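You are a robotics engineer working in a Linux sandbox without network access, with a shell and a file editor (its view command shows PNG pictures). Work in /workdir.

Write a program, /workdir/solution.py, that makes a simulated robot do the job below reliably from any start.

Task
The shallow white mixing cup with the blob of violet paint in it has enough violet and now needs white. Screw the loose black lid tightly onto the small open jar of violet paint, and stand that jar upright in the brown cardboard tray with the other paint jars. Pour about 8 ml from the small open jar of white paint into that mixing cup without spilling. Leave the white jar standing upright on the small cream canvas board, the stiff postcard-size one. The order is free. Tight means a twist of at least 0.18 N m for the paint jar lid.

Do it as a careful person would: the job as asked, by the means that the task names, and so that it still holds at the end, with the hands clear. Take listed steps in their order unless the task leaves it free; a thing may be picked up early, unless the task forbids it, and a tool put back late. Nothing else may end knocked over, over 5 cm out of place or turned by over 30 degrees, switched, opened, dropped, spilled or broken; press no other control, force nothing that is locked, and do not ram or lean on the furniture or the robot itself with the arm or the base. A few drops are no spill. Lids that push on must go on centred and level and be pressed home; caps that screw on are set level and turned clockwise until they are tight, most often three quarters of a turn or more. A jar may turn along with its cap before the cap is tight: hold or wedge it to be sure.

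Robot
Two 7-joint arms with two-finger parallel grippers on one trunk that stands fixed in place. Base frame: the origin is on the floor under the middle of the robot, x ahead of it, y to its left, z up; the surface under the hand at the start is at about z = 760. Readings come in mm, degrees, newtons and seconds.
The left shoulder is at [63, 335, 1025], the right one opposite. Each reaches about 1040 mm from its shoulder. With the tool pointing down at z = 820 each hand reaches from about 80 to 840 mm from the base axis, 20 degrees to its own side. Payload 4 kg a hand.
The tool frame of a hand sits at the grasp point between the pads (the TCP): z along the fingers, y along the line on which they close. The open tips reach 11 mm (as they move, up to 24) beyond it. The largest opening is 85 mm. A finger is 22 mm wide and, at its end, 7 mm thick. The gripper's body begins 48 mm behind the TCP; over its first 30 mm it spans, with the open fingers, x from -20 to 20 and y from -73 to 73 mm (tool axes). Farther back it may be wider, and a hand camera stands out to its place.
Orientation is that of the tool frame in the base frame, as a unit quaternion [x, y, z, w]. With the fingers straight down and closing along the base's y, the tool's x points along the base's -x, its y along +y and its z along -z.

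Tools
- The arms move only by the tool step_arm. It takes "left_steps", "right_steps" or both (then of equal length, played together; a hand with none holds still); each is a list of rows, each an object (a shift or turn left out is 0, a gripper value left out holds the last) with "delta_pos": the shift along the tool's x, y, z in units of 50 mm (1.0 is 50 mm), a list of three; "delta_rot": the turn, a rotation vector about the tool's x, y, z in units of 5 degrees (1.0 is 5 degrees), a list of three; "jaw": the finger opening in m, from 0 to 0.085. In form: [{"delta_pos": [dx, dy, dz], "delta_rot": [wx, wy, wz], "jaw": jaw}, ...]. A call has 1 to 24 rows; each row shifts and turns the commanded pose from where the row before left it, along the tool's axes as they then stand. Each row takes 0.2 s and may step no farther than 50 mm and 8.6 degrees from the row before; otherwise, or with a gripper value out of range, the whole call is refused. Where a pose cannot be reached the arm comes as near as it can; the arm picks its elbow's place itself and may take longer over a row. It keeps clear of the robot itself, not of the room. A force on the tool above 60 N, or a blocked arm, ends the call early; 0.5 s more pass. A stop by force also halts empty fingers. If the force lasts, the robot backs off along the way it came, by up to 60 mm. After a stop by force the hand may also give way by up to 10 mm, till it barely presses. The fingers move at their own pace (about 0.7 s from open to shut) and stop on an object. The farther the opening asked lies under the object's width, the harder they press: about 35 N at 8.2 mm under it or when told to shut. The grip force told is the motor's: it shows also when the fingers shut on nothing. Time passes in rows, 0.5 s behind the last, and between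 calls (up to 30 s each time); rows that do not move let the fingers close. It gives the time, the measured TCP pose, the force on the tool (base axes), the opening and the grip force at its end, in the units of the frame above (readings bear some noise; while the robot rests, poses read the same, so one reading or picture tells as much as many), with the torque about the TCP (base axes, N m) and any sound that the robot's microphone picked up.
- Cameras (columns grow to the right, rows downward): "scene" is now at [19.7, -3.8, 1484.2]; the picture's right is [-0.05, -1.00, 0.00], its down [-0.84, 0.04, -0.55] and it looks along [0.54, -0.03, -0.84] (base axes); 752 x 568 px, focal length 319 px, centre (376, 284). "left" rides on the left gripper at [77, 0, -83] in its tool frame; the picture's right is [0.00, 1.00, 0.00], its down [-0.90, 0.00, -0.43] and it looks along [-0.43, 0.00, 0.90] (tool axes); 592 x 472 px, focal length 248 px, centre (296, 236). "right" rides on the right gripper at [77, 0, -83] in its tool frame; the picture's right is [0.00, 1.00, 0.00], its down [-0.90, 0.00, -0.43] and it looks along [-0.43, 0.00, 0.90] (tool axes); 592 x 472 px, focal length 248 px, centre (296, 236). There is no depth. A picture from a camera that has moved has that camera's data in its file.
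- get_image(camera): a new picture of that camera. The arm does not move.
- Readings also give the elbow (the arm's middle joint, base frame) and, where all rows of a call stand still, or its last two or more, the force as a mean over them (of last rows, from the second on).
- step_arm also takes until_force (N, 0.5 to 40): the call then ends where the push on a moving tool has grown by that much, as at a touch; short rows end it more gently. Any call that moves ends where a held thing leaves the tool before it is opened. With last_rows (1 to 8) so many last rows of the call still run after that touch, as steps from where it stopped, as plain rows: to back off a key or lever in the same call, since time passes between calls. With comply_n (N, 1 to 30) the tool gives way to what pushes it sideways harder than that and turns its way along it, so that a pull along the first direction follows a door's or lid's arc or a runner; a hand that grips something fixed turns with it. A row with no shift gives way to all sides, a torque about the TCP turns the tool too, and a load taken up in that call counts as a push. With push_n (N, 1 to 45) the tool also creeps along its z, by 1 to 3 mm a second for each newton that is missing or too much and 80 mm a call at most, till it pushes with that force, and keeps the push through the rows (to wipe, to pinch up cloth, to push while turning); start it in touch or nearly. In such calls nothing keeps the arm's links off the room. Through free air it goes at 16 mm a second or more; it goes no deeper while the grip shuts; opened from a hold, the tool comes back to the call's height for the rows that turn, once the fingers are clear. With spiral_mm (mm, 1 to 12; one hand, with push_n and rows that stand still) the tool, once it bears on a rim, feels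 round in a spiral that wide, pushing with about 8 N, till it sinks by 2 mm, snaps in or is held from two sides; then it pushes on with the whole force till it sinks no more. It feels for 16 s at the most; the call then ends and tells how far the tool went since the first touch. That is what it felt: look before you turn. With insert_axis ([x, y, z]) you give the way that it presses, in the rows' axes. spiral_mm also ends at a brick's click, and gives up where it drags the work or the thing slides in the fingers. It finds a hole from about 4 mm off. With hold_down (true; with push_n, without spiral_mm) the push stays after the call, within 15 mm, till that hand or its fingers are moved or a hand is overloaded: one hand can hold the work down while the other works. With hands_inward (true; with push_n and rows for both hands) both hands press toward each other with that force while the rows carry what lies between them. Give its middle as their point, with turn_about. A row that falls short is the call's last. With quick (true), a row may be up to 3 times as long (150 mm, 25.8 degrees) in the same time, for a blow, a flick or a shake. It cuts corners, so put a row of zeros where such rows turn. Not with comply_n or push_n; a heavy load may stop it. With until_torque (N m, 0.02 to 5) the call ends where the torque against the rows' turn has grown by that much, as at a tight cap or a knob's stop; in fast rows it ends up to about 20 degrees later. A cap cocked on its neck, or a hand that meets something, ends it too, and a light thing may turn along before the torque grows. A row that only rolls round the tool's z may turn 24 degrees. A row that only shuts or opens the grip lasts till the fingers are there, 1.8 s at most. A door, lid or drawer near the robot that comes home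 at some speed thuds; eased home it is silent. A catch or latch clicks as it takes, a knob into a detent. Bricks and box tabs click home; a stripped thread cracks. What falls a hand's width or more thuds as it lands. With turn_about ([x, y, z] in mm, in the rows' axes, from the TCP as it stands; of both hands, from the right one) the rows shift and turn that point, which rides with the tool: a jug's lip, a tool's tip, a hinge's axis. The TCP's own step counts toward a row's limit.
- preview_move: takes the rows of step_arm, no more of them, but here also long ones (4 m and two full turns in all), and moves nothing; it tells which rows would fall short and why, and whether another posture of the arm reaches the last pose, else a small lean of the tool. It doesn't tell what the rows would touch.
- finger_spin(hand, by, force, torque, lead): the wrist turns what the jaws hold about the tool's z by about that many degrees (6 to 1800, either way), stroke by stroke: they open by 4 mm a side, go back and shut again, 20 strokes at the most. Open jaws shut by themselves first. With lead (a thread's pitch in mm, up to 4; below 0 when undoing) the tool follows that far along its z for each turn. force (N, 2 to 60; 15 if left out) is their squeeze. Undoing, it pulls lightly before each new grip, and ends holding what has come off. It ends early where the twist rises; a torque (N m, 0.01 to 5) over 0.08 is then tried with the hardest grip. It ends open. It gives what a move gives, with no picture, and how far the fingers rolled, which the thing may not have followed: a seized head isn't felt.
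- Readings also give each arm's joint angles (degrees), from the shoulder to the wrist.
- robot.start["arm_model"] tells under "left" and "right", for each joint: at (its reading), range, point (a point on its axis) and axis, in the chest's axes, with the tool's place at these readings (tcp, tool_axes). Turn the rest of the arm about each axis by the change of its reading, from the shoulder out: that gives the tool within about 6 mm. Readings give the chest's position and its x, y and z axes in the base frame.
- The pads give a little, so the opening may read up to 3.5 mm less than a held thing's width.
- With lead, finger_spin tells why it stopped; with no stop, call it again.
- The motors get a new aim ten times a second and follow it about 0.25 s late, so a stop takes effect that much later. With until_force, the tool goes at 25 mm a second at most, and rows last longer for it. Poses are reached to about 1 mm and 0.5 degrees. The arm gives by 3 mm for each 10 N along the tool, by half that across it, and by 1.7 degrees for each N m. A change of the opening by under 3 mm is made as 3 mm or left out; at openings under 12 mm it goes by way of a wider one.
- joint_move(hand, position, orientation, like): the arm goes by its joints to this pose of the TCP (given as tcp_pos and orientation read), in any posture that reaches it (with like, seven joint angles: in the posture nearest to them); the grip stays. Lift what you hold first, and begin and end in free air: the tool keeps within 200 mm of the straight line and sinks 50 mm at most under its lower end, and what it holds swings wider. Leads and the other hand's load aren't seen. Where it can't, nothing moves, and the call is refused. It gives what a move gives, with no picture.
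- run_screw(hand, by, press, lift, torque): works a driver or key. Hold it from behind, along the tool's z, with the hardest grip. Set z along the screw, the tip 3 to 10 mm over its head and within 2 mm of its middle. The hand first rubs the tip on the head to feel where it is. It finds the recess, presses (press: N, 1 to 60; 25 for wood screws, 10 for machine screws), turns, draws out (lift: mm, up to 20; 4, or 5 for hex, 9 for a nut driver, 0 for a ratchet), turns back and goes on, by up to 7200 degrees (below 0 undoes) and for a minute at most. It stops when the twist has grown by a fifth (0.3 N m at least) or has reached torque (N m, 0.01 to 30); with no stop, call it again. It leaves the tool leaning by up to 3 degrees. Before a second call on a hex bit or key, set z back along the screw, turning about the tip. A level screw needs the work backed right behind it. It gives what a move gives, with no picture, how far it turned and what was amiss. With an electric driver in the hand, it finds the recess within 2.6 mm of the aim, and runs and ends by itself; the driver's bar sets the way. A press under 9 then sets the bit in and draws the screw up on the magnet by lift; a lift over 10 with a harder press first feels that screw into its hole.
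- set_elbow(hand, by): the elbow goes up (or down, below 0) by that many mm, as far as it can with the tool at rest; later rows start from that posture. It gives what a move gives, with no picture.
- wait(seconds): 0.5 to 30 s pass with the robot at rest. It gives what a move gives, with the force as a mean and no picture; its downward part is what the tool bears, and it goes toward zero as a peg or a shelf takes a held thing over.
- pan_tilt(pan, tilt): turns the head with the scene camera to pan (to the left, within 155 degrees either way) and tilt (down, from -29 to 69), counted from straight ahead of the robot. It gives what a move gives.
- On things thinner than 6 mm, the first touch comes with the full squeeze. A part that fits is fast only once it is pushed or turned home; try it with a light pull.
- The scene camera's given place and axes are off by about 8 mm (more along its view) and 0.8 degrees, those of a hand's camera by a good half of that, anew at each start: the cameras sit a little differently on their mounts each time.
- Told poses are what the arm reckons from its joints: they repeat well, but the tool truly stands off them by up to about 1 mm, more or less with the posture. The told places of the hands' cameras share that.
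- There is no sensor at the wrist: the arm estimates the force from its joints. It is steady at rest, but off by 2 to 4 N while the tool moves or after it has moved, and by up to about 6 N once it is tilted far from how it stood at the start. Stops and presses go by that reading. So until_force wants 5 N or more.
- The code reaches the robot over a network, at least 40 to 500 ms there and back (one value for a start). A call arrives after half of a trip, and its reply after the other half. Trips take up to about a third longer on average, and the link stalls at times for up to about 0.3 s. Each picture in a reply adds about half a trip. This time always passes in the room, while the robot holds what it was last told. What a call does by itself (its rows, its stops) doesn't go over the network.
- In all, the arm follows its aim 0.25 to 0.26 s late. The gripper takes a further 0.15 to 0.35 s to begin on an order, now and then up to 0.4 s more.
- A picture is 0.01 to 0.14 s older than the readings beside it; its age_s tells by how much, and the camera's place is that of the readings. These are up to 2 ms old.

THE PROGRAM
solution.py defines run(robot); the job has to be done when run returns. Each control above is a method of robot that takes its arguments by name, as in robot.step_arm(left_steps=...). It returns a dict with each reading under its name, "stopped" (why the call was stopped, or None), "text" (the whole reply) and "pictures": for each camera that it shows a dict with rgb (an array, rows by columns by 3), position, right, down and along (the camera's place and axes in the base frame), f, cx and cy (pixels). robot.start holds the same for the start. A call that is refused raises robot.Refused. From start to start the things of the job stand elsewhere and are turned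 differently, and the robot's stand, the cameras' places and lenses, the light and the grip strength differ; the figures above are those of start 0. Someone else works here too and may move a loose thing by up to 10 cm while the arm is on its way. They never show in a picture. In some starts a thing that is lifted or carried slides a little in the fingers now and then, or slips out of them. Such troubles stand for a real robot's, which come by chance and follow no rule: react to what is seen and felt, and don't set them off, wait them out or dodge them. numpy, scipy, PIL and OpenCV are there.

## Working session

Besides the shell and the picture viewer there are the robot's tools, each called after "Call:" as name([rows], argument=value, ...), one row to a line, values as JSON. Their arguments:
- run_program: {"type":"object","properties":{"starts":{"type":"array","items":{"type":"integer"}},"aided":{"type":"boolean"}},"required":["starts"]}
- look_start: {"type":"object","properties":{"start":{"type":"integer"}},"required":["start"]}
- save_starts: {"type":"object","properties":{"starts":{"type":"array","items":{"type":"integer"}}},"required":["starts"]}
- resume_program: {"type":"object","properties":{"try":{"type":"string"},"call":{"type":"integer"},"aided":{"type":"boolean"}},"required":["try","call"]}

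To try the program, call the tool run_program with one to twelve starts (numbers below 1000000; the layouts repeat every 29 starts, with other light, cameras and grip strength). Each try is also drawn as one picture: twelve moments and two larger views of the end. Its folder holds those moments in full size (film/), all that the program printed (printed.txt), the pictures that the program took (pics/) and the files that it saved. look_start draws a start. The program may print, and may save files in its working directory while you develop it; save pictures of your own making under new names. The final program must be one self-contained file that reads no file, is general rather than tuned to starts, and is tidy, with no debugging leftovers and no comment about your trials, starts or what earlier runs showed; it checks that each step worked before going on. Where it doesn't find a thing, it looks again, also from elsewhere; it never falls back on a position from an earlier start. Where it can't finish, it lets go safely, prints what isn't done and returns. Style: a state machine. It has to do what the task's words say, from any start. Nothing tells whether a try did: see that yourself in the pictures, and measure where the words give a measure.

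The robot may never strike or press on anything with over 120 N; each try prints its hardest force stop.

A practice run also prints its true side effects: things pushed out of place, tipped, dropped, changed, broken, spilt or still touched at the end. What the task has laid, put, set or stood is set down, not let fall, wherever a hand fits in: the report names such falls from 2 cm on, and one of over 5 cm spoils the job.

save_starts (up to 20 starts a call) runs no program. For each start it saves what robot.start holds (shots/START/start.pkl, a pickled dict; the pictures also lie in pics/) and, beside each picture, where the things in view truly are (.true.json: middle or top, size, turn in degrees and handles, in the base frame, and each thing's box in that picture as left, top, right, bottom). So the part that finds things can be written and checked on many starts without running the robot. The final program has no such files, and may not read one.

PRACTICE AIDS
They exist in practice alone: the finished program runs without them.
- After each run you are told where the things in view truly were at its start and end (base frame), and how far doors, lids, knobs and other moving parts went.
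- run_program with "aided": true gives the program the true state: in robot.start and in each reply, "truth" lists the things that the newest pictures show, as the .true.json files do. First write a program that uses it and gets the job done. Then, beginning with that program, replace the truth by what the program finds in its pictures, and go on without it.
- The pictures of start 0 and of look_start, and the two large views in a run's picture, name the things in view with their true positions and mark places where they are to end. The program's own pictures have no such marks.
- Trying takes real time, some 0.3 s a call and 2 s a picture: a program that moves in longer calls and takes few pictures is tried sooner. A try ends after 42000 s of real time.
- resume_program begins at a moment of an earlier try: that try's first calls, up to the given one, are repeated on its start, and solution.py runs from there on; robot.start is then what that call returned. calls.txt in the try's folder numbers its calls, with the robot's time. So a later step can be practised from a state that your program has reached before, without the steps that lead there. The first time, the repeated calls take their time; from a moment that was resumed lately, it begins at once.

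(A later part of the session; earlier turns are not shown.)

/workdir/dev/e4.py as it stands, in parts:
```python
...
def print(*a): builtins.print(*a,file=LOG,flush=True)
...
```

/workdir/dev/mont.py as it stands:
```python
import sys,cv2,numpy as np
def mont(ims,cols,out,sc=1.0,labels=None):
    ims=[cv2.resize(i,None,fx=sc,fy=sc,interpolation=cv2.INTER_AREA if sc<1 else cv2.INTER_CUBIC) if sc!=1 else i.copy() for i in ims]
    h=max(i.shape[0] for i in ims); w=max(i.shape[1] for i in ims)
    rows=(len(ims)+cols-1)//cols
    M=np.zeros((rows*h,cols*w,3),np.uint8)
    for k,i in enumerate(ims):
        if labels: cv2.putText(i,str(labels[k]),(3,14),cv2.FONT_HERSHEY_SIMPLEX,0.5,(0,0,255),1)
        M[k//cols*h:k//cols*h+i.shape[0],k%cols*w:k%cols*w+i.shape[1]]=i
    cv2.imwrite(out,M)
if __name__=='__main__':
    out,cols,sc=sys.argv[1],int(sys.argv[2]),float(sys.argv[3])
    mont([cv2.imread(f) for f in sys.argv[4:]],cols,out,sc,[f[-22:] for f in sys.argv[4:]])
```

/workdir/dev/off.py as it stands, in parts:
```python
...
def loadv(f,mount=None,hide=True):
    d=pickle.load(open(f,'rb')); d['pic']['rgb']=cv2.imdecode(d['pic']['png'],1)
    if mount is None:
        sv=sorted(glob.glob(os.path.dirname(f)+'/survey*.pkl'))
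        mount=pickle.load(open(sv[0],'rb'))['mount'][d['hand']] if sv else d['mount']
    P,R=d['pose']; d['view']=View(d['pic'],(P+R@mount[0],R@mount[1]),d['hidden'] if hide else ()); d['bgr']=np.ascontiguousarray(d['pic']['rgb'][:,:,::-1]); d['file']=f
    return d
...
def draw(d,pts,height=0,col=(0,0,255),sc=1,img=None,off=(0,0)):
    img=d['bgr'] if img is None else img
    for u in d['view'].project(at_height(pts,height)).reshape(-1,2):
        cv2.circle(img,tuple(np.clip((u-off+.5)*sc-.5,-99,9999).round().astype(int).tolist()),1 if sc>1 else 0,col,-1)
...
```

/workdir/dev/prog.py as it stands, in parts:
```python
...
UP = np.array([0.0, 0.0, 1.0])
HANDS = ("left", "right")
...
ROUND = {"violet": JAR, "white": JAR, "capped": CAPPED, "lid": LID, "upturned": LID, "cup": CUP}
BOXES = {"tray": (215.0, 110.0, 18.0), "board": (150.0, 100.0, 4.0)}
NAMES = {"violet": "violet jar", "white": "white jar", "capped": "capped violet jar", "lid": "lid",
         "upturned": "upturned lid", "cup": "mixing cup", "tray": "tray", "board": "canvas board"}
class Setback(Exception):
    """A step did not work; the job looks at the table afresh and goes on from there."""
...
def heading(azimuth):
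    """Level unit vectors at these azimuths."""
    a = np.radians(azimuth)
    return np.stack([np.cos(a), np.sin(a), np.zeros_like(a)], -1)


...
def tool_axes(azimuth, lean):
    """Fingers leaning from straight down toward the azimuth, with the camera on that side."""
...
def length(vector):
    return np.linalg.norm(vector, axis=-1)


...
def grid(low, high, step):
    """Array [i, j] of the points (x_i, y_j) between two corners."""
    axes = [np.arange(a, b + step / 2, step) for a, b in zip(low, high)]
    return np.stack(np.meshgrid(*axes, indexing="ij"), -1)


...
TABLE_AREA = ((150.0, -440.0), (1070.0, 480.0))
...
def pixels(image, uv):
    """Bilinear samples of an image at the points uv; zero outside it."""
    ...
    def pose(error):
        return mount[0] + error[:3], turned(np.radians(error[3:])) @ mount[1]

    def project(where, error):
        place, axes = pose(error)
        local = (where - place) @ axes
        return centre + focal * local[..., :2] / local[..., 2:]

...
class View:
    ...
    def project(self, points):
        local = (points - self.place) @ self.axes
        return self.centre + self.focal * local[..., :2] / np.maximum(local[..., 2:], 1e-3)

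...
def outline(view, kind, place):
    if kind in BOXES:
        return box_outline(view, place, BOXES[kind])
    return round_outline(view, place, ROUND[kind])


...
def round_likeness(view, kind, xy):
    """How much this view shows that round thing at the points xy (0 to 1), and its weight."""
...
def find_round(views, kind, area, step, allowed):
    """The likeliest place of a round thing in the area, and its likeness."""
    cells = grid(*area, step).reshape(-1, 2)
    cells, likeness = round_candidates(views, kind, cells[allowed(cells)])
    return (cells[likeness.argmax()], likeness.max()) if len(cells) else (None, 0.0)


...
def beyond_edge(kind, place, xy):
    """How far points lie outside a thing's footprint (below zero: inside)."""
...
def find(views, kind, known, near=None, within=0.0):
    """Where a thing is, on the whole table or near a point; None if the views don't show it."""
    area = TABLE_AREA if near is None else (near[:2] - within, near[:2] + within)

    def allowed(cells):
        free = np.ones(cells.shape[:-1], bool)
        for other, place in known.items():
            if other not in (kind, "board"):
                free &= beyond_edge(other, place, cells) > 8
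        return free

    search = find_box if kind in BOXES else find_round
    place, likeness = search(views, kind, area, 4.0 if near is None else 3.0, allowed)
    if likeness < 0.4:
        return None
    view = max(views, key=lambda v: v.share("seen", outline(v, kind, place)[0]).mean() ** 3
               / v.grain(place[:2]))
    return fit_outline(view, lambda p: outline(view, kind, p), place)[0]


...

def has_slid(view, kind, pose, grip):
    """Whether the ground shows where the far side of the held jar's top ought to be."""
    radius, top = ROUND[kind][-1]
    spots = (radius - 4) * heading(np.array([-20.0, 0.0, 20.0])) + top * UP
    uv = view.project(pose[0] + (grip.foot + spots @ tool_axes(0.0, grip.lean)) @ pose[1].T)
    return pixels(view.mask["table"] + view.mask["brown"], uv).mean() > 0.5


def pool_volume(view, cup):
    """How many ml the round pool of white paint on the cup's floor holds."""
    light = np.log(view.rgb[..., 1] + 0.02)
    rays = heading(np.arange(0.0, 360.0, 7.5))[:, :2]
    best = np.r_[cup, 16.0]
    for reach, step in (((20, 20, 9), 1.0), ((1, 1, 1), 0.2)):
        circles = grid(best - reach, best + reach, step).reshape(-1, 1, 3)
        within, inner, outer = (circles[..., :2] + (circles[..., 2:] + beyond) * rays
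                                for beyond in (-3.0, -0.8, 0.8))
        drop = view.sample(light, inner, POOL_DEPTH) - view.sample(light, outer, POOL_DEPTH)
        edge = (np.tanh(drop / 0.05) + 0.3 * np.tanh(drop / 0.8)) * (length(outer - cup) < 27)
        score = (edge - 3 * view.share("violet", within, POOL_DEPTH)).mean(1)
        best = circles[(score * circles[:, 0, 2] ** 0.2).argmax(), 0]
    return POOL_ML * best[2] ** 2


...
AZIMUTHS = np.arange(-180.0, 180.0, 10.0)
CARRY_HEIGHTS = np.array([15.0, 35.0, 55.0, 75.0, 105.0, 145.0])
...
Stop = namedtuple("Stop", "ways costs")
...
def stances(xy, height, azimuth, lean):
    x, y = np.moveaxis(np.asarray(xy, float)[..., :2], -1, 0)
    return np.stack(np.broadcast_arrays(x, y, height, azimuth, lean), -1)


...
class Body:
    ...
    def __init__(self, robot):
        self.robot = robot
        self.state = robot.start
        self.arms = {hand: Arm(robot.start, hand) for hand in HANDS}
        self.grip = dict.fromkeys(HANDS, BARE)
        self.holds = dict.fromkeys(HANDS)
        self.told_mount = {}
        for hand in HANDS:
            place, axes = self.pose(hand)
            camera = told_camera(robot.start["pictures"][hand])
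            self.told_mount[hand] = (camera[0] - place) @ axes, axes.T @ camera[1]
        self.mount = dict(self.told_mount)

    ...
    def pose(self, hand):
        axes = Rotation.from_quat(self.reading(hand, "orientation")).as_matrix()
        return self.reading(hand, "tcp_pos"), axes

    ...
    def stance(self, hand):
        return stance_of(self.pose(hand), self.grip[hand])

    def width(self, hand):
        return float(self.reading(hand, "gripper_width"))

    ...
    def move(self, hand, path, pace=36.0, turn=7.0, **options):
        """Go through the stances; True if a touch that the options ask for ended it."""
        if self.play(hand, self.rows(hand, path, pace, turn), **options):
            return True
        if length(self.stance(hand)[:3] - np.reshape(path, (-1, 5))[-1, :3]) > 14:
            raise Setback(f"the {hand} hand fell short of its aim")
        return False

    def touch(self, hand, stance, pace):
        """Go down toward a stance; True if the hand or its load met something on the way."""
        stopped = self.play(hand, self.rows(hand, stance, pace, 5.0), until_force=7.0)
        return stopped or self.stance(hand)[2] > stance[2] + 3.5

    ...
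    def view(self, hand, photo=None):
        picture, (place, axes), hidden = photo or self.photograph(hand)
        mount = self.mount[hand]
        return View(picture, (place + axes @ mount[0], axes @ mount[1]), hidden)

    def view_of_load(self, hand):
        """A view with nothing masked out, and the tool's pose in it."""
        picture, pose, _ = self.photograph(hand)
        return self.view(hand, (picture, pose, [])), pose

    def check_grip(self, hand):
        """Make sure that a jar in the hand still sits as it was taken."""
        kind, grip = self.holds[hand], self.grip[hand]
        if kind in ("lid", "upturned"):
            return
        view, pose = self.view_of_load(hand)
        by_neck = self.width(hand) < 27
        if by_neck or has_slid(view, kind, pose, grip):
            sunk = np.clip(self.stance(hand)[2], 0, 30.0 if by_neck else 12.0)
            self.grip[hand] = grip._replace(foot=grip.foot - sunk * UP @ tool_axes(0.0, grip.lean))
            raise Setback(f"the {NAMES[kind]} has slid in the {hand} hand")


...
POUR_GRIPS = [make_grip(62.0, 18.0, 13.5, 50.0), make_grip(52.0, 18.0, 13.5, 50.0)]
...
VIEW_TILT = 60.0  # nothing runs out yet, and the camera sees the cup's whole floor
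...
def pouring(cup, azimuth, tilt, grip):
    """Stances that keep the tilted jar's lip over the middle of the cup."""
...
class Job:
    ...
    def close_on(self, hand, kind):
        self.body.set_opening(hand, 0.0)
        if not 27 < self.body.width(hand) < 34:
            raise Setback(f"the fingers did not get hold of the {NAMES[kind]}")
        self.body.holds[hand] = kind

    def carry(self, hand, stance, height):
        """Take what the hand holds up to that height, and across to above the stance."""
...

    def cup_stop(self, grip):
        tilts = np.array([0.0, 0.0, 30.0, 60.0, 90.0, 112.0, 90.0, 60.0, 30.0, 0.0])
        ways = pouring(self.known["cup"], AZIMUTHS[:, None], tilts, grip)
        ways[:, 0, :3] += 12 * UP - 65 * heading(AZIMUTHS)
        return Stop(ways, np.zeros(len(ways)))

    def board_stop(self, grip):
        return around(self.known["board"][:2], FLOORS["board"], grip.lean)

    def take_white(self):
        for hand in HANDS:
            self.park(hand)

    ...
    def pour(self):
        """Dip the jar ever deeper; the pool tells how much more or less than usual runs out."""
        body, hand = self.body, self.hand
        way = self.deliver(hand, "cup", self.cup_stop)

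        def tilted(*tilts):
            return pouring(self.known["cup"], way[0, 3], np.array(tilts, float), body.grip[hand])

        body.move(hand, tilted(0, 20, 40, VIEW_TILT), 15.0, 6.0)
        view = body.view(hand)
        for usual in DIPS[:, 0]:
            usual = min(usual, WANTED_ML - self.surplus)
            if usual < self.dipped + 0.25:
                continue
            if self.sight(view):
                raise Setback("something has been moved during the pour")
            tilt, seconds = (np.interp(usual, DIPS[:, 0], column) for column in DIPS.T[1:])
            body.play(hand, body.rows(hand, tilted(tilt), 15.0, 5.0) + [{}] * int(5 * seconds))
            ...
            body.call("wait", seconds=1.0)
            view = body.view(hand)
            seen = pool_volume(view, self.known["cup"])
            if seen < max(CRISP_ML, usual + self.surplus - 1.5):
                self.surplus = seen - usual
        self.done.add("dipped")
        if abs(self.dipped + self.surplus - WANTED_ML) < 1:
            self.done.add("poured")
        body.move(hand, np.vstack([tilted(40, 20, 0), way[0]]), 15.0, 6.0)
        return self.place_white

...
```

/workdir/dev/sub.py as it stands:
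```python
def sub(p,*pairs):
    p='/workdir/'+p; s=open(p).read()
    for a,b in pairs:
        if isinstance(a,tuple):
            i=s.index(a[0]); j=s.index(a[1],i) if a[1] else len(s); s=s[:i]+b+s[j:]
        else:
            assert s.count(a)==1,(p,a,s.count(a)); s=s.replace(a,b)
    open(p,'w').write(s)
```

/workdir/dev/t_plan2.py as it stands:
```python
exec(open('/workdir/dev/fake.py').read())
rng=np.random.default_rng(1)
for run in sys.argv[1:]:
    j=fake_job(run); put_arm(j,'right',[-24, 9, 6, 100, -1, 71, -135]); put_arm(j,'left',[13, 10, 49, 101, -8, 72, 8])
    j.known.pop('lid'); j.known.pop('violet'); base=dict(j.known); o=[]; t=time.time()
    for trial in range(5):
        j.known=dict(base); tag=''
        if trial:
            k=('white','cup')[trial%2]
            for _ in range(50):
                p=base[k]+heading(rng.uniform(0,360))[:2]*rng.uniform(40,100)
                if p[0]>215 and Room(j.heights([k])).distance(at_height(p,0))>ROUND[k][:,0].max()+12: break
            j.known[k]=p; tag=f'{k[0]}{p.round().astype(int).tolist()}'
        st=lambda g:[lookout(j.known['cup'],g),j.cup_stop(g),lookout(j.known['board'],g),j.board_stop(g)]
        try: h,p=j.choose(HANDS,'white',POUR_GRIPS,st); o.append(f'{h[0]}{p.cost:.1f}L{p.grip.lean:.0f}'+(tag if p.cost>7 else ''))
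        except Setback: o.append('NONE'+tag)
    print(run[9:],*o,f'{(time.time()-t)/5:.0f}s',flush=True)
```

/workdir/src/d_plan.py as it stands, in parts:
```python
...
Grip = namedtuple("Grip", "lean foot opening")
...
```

```bash
cd /workdir; cat > dev/t_slide.py <<'E'
exec(open('/workdir/dev/off.py').read())
def slide_of(first, now, kind, grip):
    radius, top = ROUND[kind][-1]
    spots = grid((-16, -16, top), (16, 16, top), 1.0).reshape(-1, 3)
    spots = spots[length(spots[:, :2]) < radius + 2]
    shifts = grid((-8, 0, -33), (8, 0, 0), 1.0).reshape(-1, 1, 3)
    def pattern(view, pose, points):
        points = pose[0] + (grip.foot + points @ tool_axes(0.0, grip.lean)) @ pose[1].T
        light = pixels(np.log(view.rgb.sum(2) + 0.1), view.project(points))
        light = light - light.mean(-1, keepdims=True)
        return light / (length(light)[..., None] + 1e-6)
    match = pattern(*now, spots + shifts) @ pattern(*first, spots)
    return shifts[match.argmax(), 0], match.max(), match[(shifts[:,0]**2).sum(1)<=2].max()
for run in sorted(glob.glob('runs/01[345]_*')):
    ref=None; o=[]
    for f in sorted(glob.glob(run+'/v*.pkl')):
        if any(s in f for s in('survey','take_','hold_jar','seat')): ref=None; continue
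        d=loadv(f,hide=False); k=d['holds'][d['hand']]
        if k not in('white','capped','violet'): ref=None; continue
        g=Grip(*d['grip'])
        if abs(d['stance'][4]-g.lean)>5: continue
        if ref is None: ref=(d['view'],d['pose']); o.append('| '+k[0]); continue
        s,m,m0=slide_of(ref,(d['view'],d['pose']),k,g); o.append(f'{s[0]:.0f},{s[2]:.0f}:{m*100:.0f}'+(f'({m0*100:.0f})' if m-m0>.01 else ''))
    print(run[5:],*o)
E
python3 dev/t_slide.py
```

```text
013_start1 | w 0,-1:81 0,0:39
013_start17 | w 0,-2:67 -1,-33:29(27)
013_start19 | w 0,0:76 -3,-14:43(14)
013_start21 | w 0,0:74 2,-33:34(-29)
013_start23 | w 0,0:84 0,0:34
013_start24 | w 0,0:82 0,0:67
013_start26 | w 0,-1:85 -8,-4:30(19)
013_start27 | w 0,0:84 1,-29:30(3)
013_start28 | w 0,-1:70 2,-33:38(-28)
013_start3 | w 0,0:74 -4,0:15(1)
013_start4 | w 0,0:80 4,-32:40(-31)
013_start8 | w 7,-6:46(45) -7,-31:19(9)
014_start1 | w
014_start17 | w
014_start19 | w
014_start21 | w
014_start23 | w
014_start24 | w
014_start26 | w
014_start28 | w
014_start3 | w
014_start4 | w
015_start29 | v 0,0:93 | c 0,0:81 0,0:81 0,0:79 1,-3:77(75) 1,-3:77(75) | w 0,0:98 0,0:98 0,0:97 1,-2:79 0,0:79 2,-28:32(12) 2,-28:32(12) 2,-28:41(-19) 2,-28:42(-19)
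015_start37 | v 0,0:86 | v 0,0:95 | c -3,-19:91(55) -3,-19:91(55) -3,-19:89(53) -1,-31:71(44) | w 0,0:97 0,0:97 0,0:97 1,-5:73 0,-1:73 3,0:46(22) 3,0:46(21) -6,-17:37(-6) -6,-17:37(-6)
015_start42 | c 0,0:81 0,0:81 1,0:74 0,0:91 0,0:91 | w 0,0:99 0,0:99 0,0:98 0,-1:75 0,-1:75 4,0:54(34) 4,0:54(35) -2,-23:35(10) -2,-23:35(10)
015_start43 | c -2,-1:81(74) -2,-1:81(74) -2,-1:81(73) | w 2,-12:86(71) 2,-13:87(72) 2,-13:82(60) 2,-13:65(42) 2,-13:65(43) -8,-33:38(27) -8,-33:38(26) -7,-33:36(-27) -7,-33:36(-27)
015_start49 | c 0,0:82 0,0:82 0,0:84 0,0:74 0,0:75 | w 0,0:97 0,0:97 0,0:97 0,-2:66 0,-2:66 3,0:64(53) 6,-1:63(52) 1,-31:24(-2) 1,-31:25(-2)
015_start50 | c 0,0:71 0,0:71 0,-1:69 0,-1:56 0,-1:55 | w 0,0:98 0,0:98 0,0:98 0,-2:72 0,-1:73 5,0:49(18) 5,0:49(17) -1,-33:45(-5) -1,-33:45(-4)
015_start51 | c 0,0:81 0,0:80 0,0:78 0,0:78 | w -3,0:95(89) | w 0,0:100 0,0:100 0,0:98
015_start52 | v -7,-33:18(5) | v 0,0:96 | v 0,0:85 | v 0,0:96 | v 0,0:88 | v 0,0:99 | v 0,0:99 | w 0,0:85 0,0:84 0,0:66 0,0:66 4,0:49(39) 4,0:48(39) -2,-26:39(24) -2,-26:40(24)
015_start53 | v 0,0:89 | v 0,0:98 | v 0,0:99 | v 0,0:98 | v 0,0:98 | v 0,0:99 | w 0,0:81 0,0:81 0,0:63 0,0:64 0,0:56 0,0:55 0,-1:54 0,-1:54
015_start55 | c 0,0:94 0,0:94 0,0:92 0,0:93 0,0:94 | w 0,0:94 0,0:94 0,0:82 0,0:82 3,0:62(58) 3,0:62(58) -8,-4:30(26) -8,-4:30(26)
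015_start56 | v 0,0:37 | c 0,0:77 0,0:77 0,0:77 0,0:59 0,0:59 | w 0,0:95 0,0:95 0,0:79 0,0:79 1,0:71 1,0:72 -5,0:42(6) -5,0:42(7)
015_start57 | v 0,0:82 | v 0,0:97 | v 0,0:97 | v 0,0:97 | v 0,0:98 | v 0,0:97 | w 0,0:97 0,0:97 0,0:97 0,-1:88 0,-1:88 -8,0:33(31) -8,0:33(31) 4,-33:33(32) 4,-33:34(32)
```

```bash
cd /workdir; cat > /tmp/z.py <<'E'
exec(open('/workdir/dev/off.py').read())
fs=sorted(glob.glob('runs/015_start43/v*_survey.pkl'))
ims=[]
for k in range(1,8):
    V=[loadv(f) for f in fs[6*k:6*k+6]]; views=[d['view'] for d in V]; known={a:b for a,b in V[0]['known'].items() if a in('tray','cup','white')}
    def allowed(c):
        f=np.ones(c.shape[:-1],bool)
        for o,p in known.items(): f&=beyond_edge(o,p,c)>8
        return f
    p,l=find_round(views,'capped',TABLE_AREA,4.,allowed); print(k,p,round(l,2),[np.round(round_likeness(v,'capped',p[None]),2).ravel().tolist() for v in views])
    if l>.35:
        d=max(V,key=lambda d:np.prod(round_likeness(d['view'],'capped',p[None]))); im=d['bgr'].copy(); draw(d,outline(d['view'],'capped',p)[0],img=im); ims.append(im)
cv2.imwrite('/tmp/a.png',np.hstack(ims[:3]))
E
python3 /tmp/z.py; grep -n -B8 "no clear way to handle the white" runs/015_start43/log.txt | cut -c1-150 | grep -v "   \."
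```

```text
1 [182.   0.] 0.41 [[0.39, 0.3], [0.0, 0.0], [0.0, 0.0], [0.45, 0.36], [0.0, 0.0], [0.0, 0.0]]
2 [202.  88.] 0.29 [[0.0, 0.0], [0.31, 0.37], [0.0, 0.0], [0.0, 0.0], [0.0, 0.0], [0.0, 0.0]]
3 [758. 204.] 0.29 [[0.0, 0.33], [0.16, 0.53], [0.42, 0.68], [0.0, 0.0], [0.1, 0.27], [0.64, 0.41]]
4 [182.   0.] 0.41 [[0.37, 0.35], [0.0, 0.0], [0.0, 0.0], [0.5, 0.3], [0.0, 0.0], [0.0, 0.0]]
5 [202.  84.] 0.29 [[0.0, 0.0], [0.31, 0.36], [0.0, 0.0], [0.0, 0.0], [0.0, 0.0], [0.0, 0.0]]
6 [758. 204.] 0.28 [[0.0, 0.33], [0.17, 0.53], [0.38, 0.68], [0.0, 0.0], [0.1, 0.27], [0.62, 0.41]]
7 [182.   4.] 0.41 [[0.41, 0.3], [0.0, 0.0], [0.0, 0.0], [0.44, 0.36], [0.0, 0.0], [0.0, 0.0]]
431-  find capped 0.0 [178.5, 8.6] ERR [-678.5, 79.6] 0.3s
432-STATE take_white 876.1 real 1387
433-  plan 0.0 None cost 4.65 [380.0, -500.0, 270.0, 4.9, 0.0] [270.0] [13.0, 11.0, 50.0, 101.0, -9.0, 72.0, 44.0] 0.0s
435-  plan 62.0 white NONE 0.4s
436-  plan 52.0 white NONE 0.5s
437-  plan 62.0 white NONE 0.2s
438-  plan 52.0 white NONE 0.3s
439:SETBACK there is no clear way to handle the white jar
```

```bash
cd /workdir; cat > /tmp/z.py <<'E'
exec(open('/workdir/dev/off.py').read())
from collections import defaultdict
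R=defaultdict(list)
for run in sorted(glob.glob('runs/01[0-5]_*')):
    fs=sorted(glob.glob(run+'/v*.pkl')); groups=[];cur=[]
    for f in fs:
        if f.endswith('_survey.pkl'): cur.append(f)
        else:
            if cur: groups.append(cur[-6:]); cur=[]
            if any(s in f for s in('take_capped','take_lid','take_white','hold_jar')) and run[5:8] in('015','012'): groups.append([f])
    for g in groups[:14]:
        V=[loadv(f) for f in g]; views=[d['view'] for d in V]; A={}
        for d in V: A.update({(t['name'],round(t.get('centre',[0,0,0])[0]/20)):t for t in d['truth']})
        lids=[np.array(t['centre']) for t in A.values() if t['name']=='paint jar lid']
        T={}
        for t in A.values():
            if t.get('tilt',0)>20: continue
            c=np.array(t.get('centre',[0,0,0]))
            if t['name']=='paint jar lid' and c[2]<770: T['lid']=c
            if t['name']=='white paint jar': T['white']=c
            if t['name']=='mixing cup': T['cup']=c
            if t['name']=='violet paint jar': T['capped' if any(length(l[:2]-c[:2])<4 for l in lids) else 'violet']=c
        if len(g)==1:
            k={'take_capped':'capped','take_lid':'lid','take_white':'white','hold_jar':'violet'}[V[0]['state']]
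            if V[0]['holds'][V[0]['hand']] or k not in T: continue
            T={k:T[k]}
        for k,c in T.items():
            p,l=find_round(views,k,(c[:2]-8,c[:2]+8),4.,lambda c:np.ones(len(c),bool)); R[k,len(g)>1].append((round(l,2),g[0][5:22]))
for k,v in sorted(R.items()): v.sort(); print(k,len(v),'med',v[len(v)//2][0],[(float(a),b) for a,b in v[:4]])
E
python3 /tmp/z.py
```

```text
('capped', False) 40 med 0.93 [(0.64, '012_start20/v012_'), (0.64, '012_start20/v040_'), (0.75, '012_start20/v026_'), (0.78, '015_start42/v013_')]
('capped', True) 8 med 0.84 [(0.69, '011_start13/v015_'), (0.69, '011_start25/v058_'), (0.81, '012_start22/v016_'), (0.82, '012_start20/v013_')]
('cup', True) 84 med 0.96 [(0.49, '011_start25/v058_'), (0.81, '013_start8/v001_s'), (0.83, '015_start51/v050_'), (0.84, '015_start55/v001_')]
('lid', False) 36 med 0.89 [(0.64, '015_start50/v010_'), (0.66, '015_start42/v010_'), (0.68, '015_start50/v009_'), (0.78, '015_start43/v010_')]
('lid', True) 64 med 0.8 [(0.56, '013_start26/v001_'), (0.57, '015_start50/v001_'), (0.59, '014_start26/v001_'), (0.64, '011_start13/v001_')]
('violet', False) 65 med 0.92 [(0.8, '012_start17/v008_'), (0.83, '015_start42/v008_'), (0.83, '015_start50/v008_'), (0.84, '015_start51/v010_')]
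('violet', True) 73 med 0.82 [(0.0, '012_start13/v017_'), (0.0, '012_start13/v024_'), (0.0, '012_start13/v040_'), (0.0, '012_start2/v017_s')]
('white', False) 33 med 0.96 [(0.91, '012_start22/v027_'), (0.91, '012_start25/v019_'), (0.91, '015_start51/v022_'), (0.91, '015_start51/v032_')]
('white', True) 83 med 0.94 [(0.57, '014_start3/v001_s'), (0.59, '013_start3/v001_s'), (0.66, '012_start2/v036_s'), (0.67, '012_start2/v055_s')]
```

```bash
cd /workdir; for r in runs/015_* runs/012_*; do grep -A1 "STATE stow_capped" $r/log.txt | grep plan | sed "s|^|${r:5} |"; done | cut -c1-150
```

```text
015_start29   plan 58.0 capped cost 4.17 [687.0, 161.2, 15.0, 0.0, 58.0] [892.0, 176.2, 2.0, -20.0, 58.0] [15.0, 75.0]  0.1s
015_start37   plan 45.0 capped cost 1.63 [569.3, -81.2, 15.0, 0.0, 45.0] [694.3, -31.2, 2.0, 0.0, 45.0] [15.0, 35.0]  0.1s
015_start42   plan 58.0 capped cost 4.17 [730.1, -73.4, 15.0, 50.0, 58.0] [860.1, 38.9, 2.0, 40.0, 58.0] [15.0, 75.0]  0.1s
015_start43   plan 58.0 capped cost 3.82 [732.1, -38.4, 15.0, 10.0, 58.0] [849.9, -84.1, 2.0, -10.0, 58.0] [15.0, 75.0]  0.1s
015_start49   plan 45.0 capped cost 1.82 [686.9, -115.1, 15.0, 50.0, 45.0] [726.9, -17.9, 2.0, 80.0, 45.0] [15.0, 35.0]  0.1s
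015_start50   plan 45.0 capped cost 1.79 [697.6, 101.9, 15.0, -40.0, 45.0] [834.8, 56.9, 2.0, -50.0, 45.0] [15.0, 35.0]  0.2s
015_start51   plan 58.0 capped cost 3.13 [817.3, -93.5, 35.0, 40.0, 58.0] [899.5, -28.5, 2.0, 60.0, 58.0] [35.0, 35.0]  0.1s
015_start55   plan 58.0 capped cost 3.65 [735.6, -11.0, 15.0, 40.0, 58.0] [872.9, 14.0, 2.0, 30.0, 58.0] [15.0, 75.0]  0.1s
015_start56   plan 45.0 capped cost 2.42 [735.9, -25.2, 15.0, 60.0, 45.0] [755.9, 91.0, 2.0, 70.0, 45.0] [15.0, 35.0]  0.1s
012_start0   plan 58.0 capped cost 4.17 [722.3, 73.2, 15.0, 40.0, 58.0] [864.6, 178.2, 2.0, 50.0, 58.0] [15.0, 75.0]  0.1s
012_start13   plan 52.0 capped cost 3.2 [696.5, -34.7, 15.0, 30.0, 52.0] [882.7, 35.3, 2.0, -60.0, 52.0] [15.0, 75.0]  0.1s
012_start17   plan 58.0 capped cost 3.04 [709.6, 50.3, 15.0, -10.0, 58.0] [812.5, -24.0, 2.0, -20.0, 58.0] [15.0, 75.0]  0.1s
012_start19   plan 58.0 capped cost 3.48 [651.7, 11.4, 15.0, -10.0, 58.0] [819.6, -37.9, 2.0, -10.0, 58.0] [15.0, 75.0]  0.1s
012_start2   plan 58.0 capped cost 1.97 [754.6, 68.8, 15.0, -50.0, 58.0] [914.5, -28.4, 2.0, -50.0, 58.0] [15.0, 75.0]  0.1s
012_start22   plan 58.0 capped cost 2.64 [821.1, -92.3, 35.0, 40.0, 58.0] [908.3, -32.3, 2.0, 50.0, 58.0] [35.0, 35.0]  0.2s
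012_start22   plan 58.0 capped cost 2.64 [816.8, -91.7, 35.0, 40.0, 58.0] [904.0, -31.7, 2.0, 50.0, 58.0] [35.0, 35.0]  0.1s
012_start25   plan 45.0 capped cost 1.69 [765.7, 90.4, 15.0, -40.0, 45.0] [892.9, 45.4, 2.0, -50.0, 45.0] [15.0, 35.0]  0.1s
```

```bash
cd /workdir; cat > /tmp/e.py <<'E'
exec(open('/workdir/dev/sub.py').read())
sub('src/b_vision.py',
(("def has_slid(","def pool_volume"),'''def sinking(before, after, kind, grip):
    """How far the held jar has sunk in the fingers between two pairs of view and tool pose."""
    radius, top = ROUND[kind][-1]
    spots = grid((-16, -16, top), (16, 16, top), 1.0).reshape(-1, 3)
    spots = spots[length(spots[:, :2]) < radius + 2]
    shifts = grid((-8, 0, -33), (8, 0, 0), 1.0).reshape(-1, 1, 3)

    def pattern(view, pose, points):
        points = pose[0] + (grip.foot + points @ tool_axes(0.0, grip.lean)) @ pose[1].T
        light = pixels(np.log(view.rgb.sum(2) + 0.1), view.project(points))
        light = light - light.mean(-1, keepdims=True)
        return light / (length(light)[..., None] + 1e-6)

    match = pattern(*after, spots + shifts) @ pattern(*before, spots)
    return -shifts[match.argmax(), 0, 2] if match.max() > 0.62 else 0.0


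'''),
("    if likeness < 0.4:\n","    if likeness < (0.4 if kind in BOXES else 0.46):\n"))
sub('src/e_body.py',
("        self.holds = dict.fromkeys(HANDS)\n","        self.holds = dict.fromkeys(HANDS)\n        self.load_seen = dict.fromkeys(HANDS)\n"),
(("    def check_grip(",None),'''    def note_grip(self, hand):
        self.load_seen[hand] = self.view_of_load(hand)

    def check_grip(self, hand):
        """Make sure that a jar in the hand sits as it did when it was last seen."""
        kind, grip, before = self.holds[hand], self.grip[hand], self.load_seen[hand]
        if kind in ("lid", "upturned"):
            return
        self.note_grip(hand)
        by_neck = self.width(hand) < 27
        sunk = 30.0 if by_neck else sinking(before, self.load_seen[hand], kind, grip)
        if sunk > 7:
            sunk = np.clip(self.stance(hand)[2], 0, sunk)
            self.grip[hand] = grip._replace(foot=grip.foot - sunk * UP @ tool_axes(0.0, grip.lean))
            raise Setback(f"the {NAMES[kind]} has slid in the {hand} hand")


'''))
sub('src/f_job.py',
("        self.body.holds[hand] = kind\n","        self.body.holds[hand] = kind\n        self.body.note_grip(hand)\n"),
(("    def cup_stop(","    def board_stop"),'''    def cup_stop(self, grip):
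        """A stop beside the cup that rises, tips the jar over the cup, and comes back."""
        cup, heights = self.known["cup"], CARRY_HEIGHTS[:3, None]
        beside = cup - 74 * heading(AZIMUTHS)[:, :2]
        ways = np.zeros((len(heights), len(AZIMUTHS), 5, 5))
        ways[:, :, 0] = stances(beside, heights, AZIMUTHS, grip.lean)
        ways[:, :, 1] = stances(beside, 50.0, AZIMUTHS, grip.lean - 15)
        ways[:, :, 2:] = pouring(cup, AZIMUTHS[:, None], np.array([VIEW_TILT, 90.0, 112.0]), grip)
        ways = ways.reshape(-1, 5, 5)
        return Stop(np.hstack([ways, ways[:, -2::-1]]), ways[:, 0, 2] / 60)

'''),
("        body.move(hand, tilted(0, 20, 40, VIEW_TILT), 15.0, 6.0)\n","        body.move(hand, way[1:3], 15.0, 6.0)\n"),
("        body.move(hand, np.vstack([tilted(40, 20, 0), way[0]]), 15.0, 6.0)\n","        body.move(hand, way[-2], 15.0, 6.0)\n        body.touch(hand, way[-1], 6.0)\n        body.note_grip(hand)\n"),
("""        def tilted(*tilts):
            return pouring(self.known["cup"], way[0, 3], np.array(tilts, float), body.grip[hand])
""","""        def tilted(tilt):
            return pouring(self.known["cup"], way[0, 3], np.array(tilt), body.grip[hand])
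"""))
E
python3 /tmp/e.py; dev/build.sh "_EXTRA=('pool_volume','sinking')"; python3 dev/t_plan2.py runs/015_start{29,42,43,49}; python3 -c "
exec(open('/workdir/dev/prog.py').read())
print(pouring(np.array([300.,100]),np.float64(20.),np.array(60.),POUR_GRIPS[0]), pouring(np.array([300.,100]),np.float64(20.),np.array(np.interp(5,[1,9],[70,90])),POUR_GRIPS[0]))"
```

```text
1718 dev/prog.py
start29 l6.6L52 l4.3L62 l6.7L62 l5.1L62 r6.0L52 3s
start42 l4.9L52 l11.4L52c[299, 264] l5.0L62 l4.2L62 l4.9L52 2s
start43 l6.1L62 l4.0L62 l5.7L52 NONEc[226, 138] l5.9L52 3s
start49 l6.9L52 l6.0L62 r5.3L62 l6.0L62 l4.0L62 3s
[268.13599549  88.40245081  55.89230485  20.           2.        ] [267.57452219  88.19809125  58.94945215  20.         -18.        ]
```

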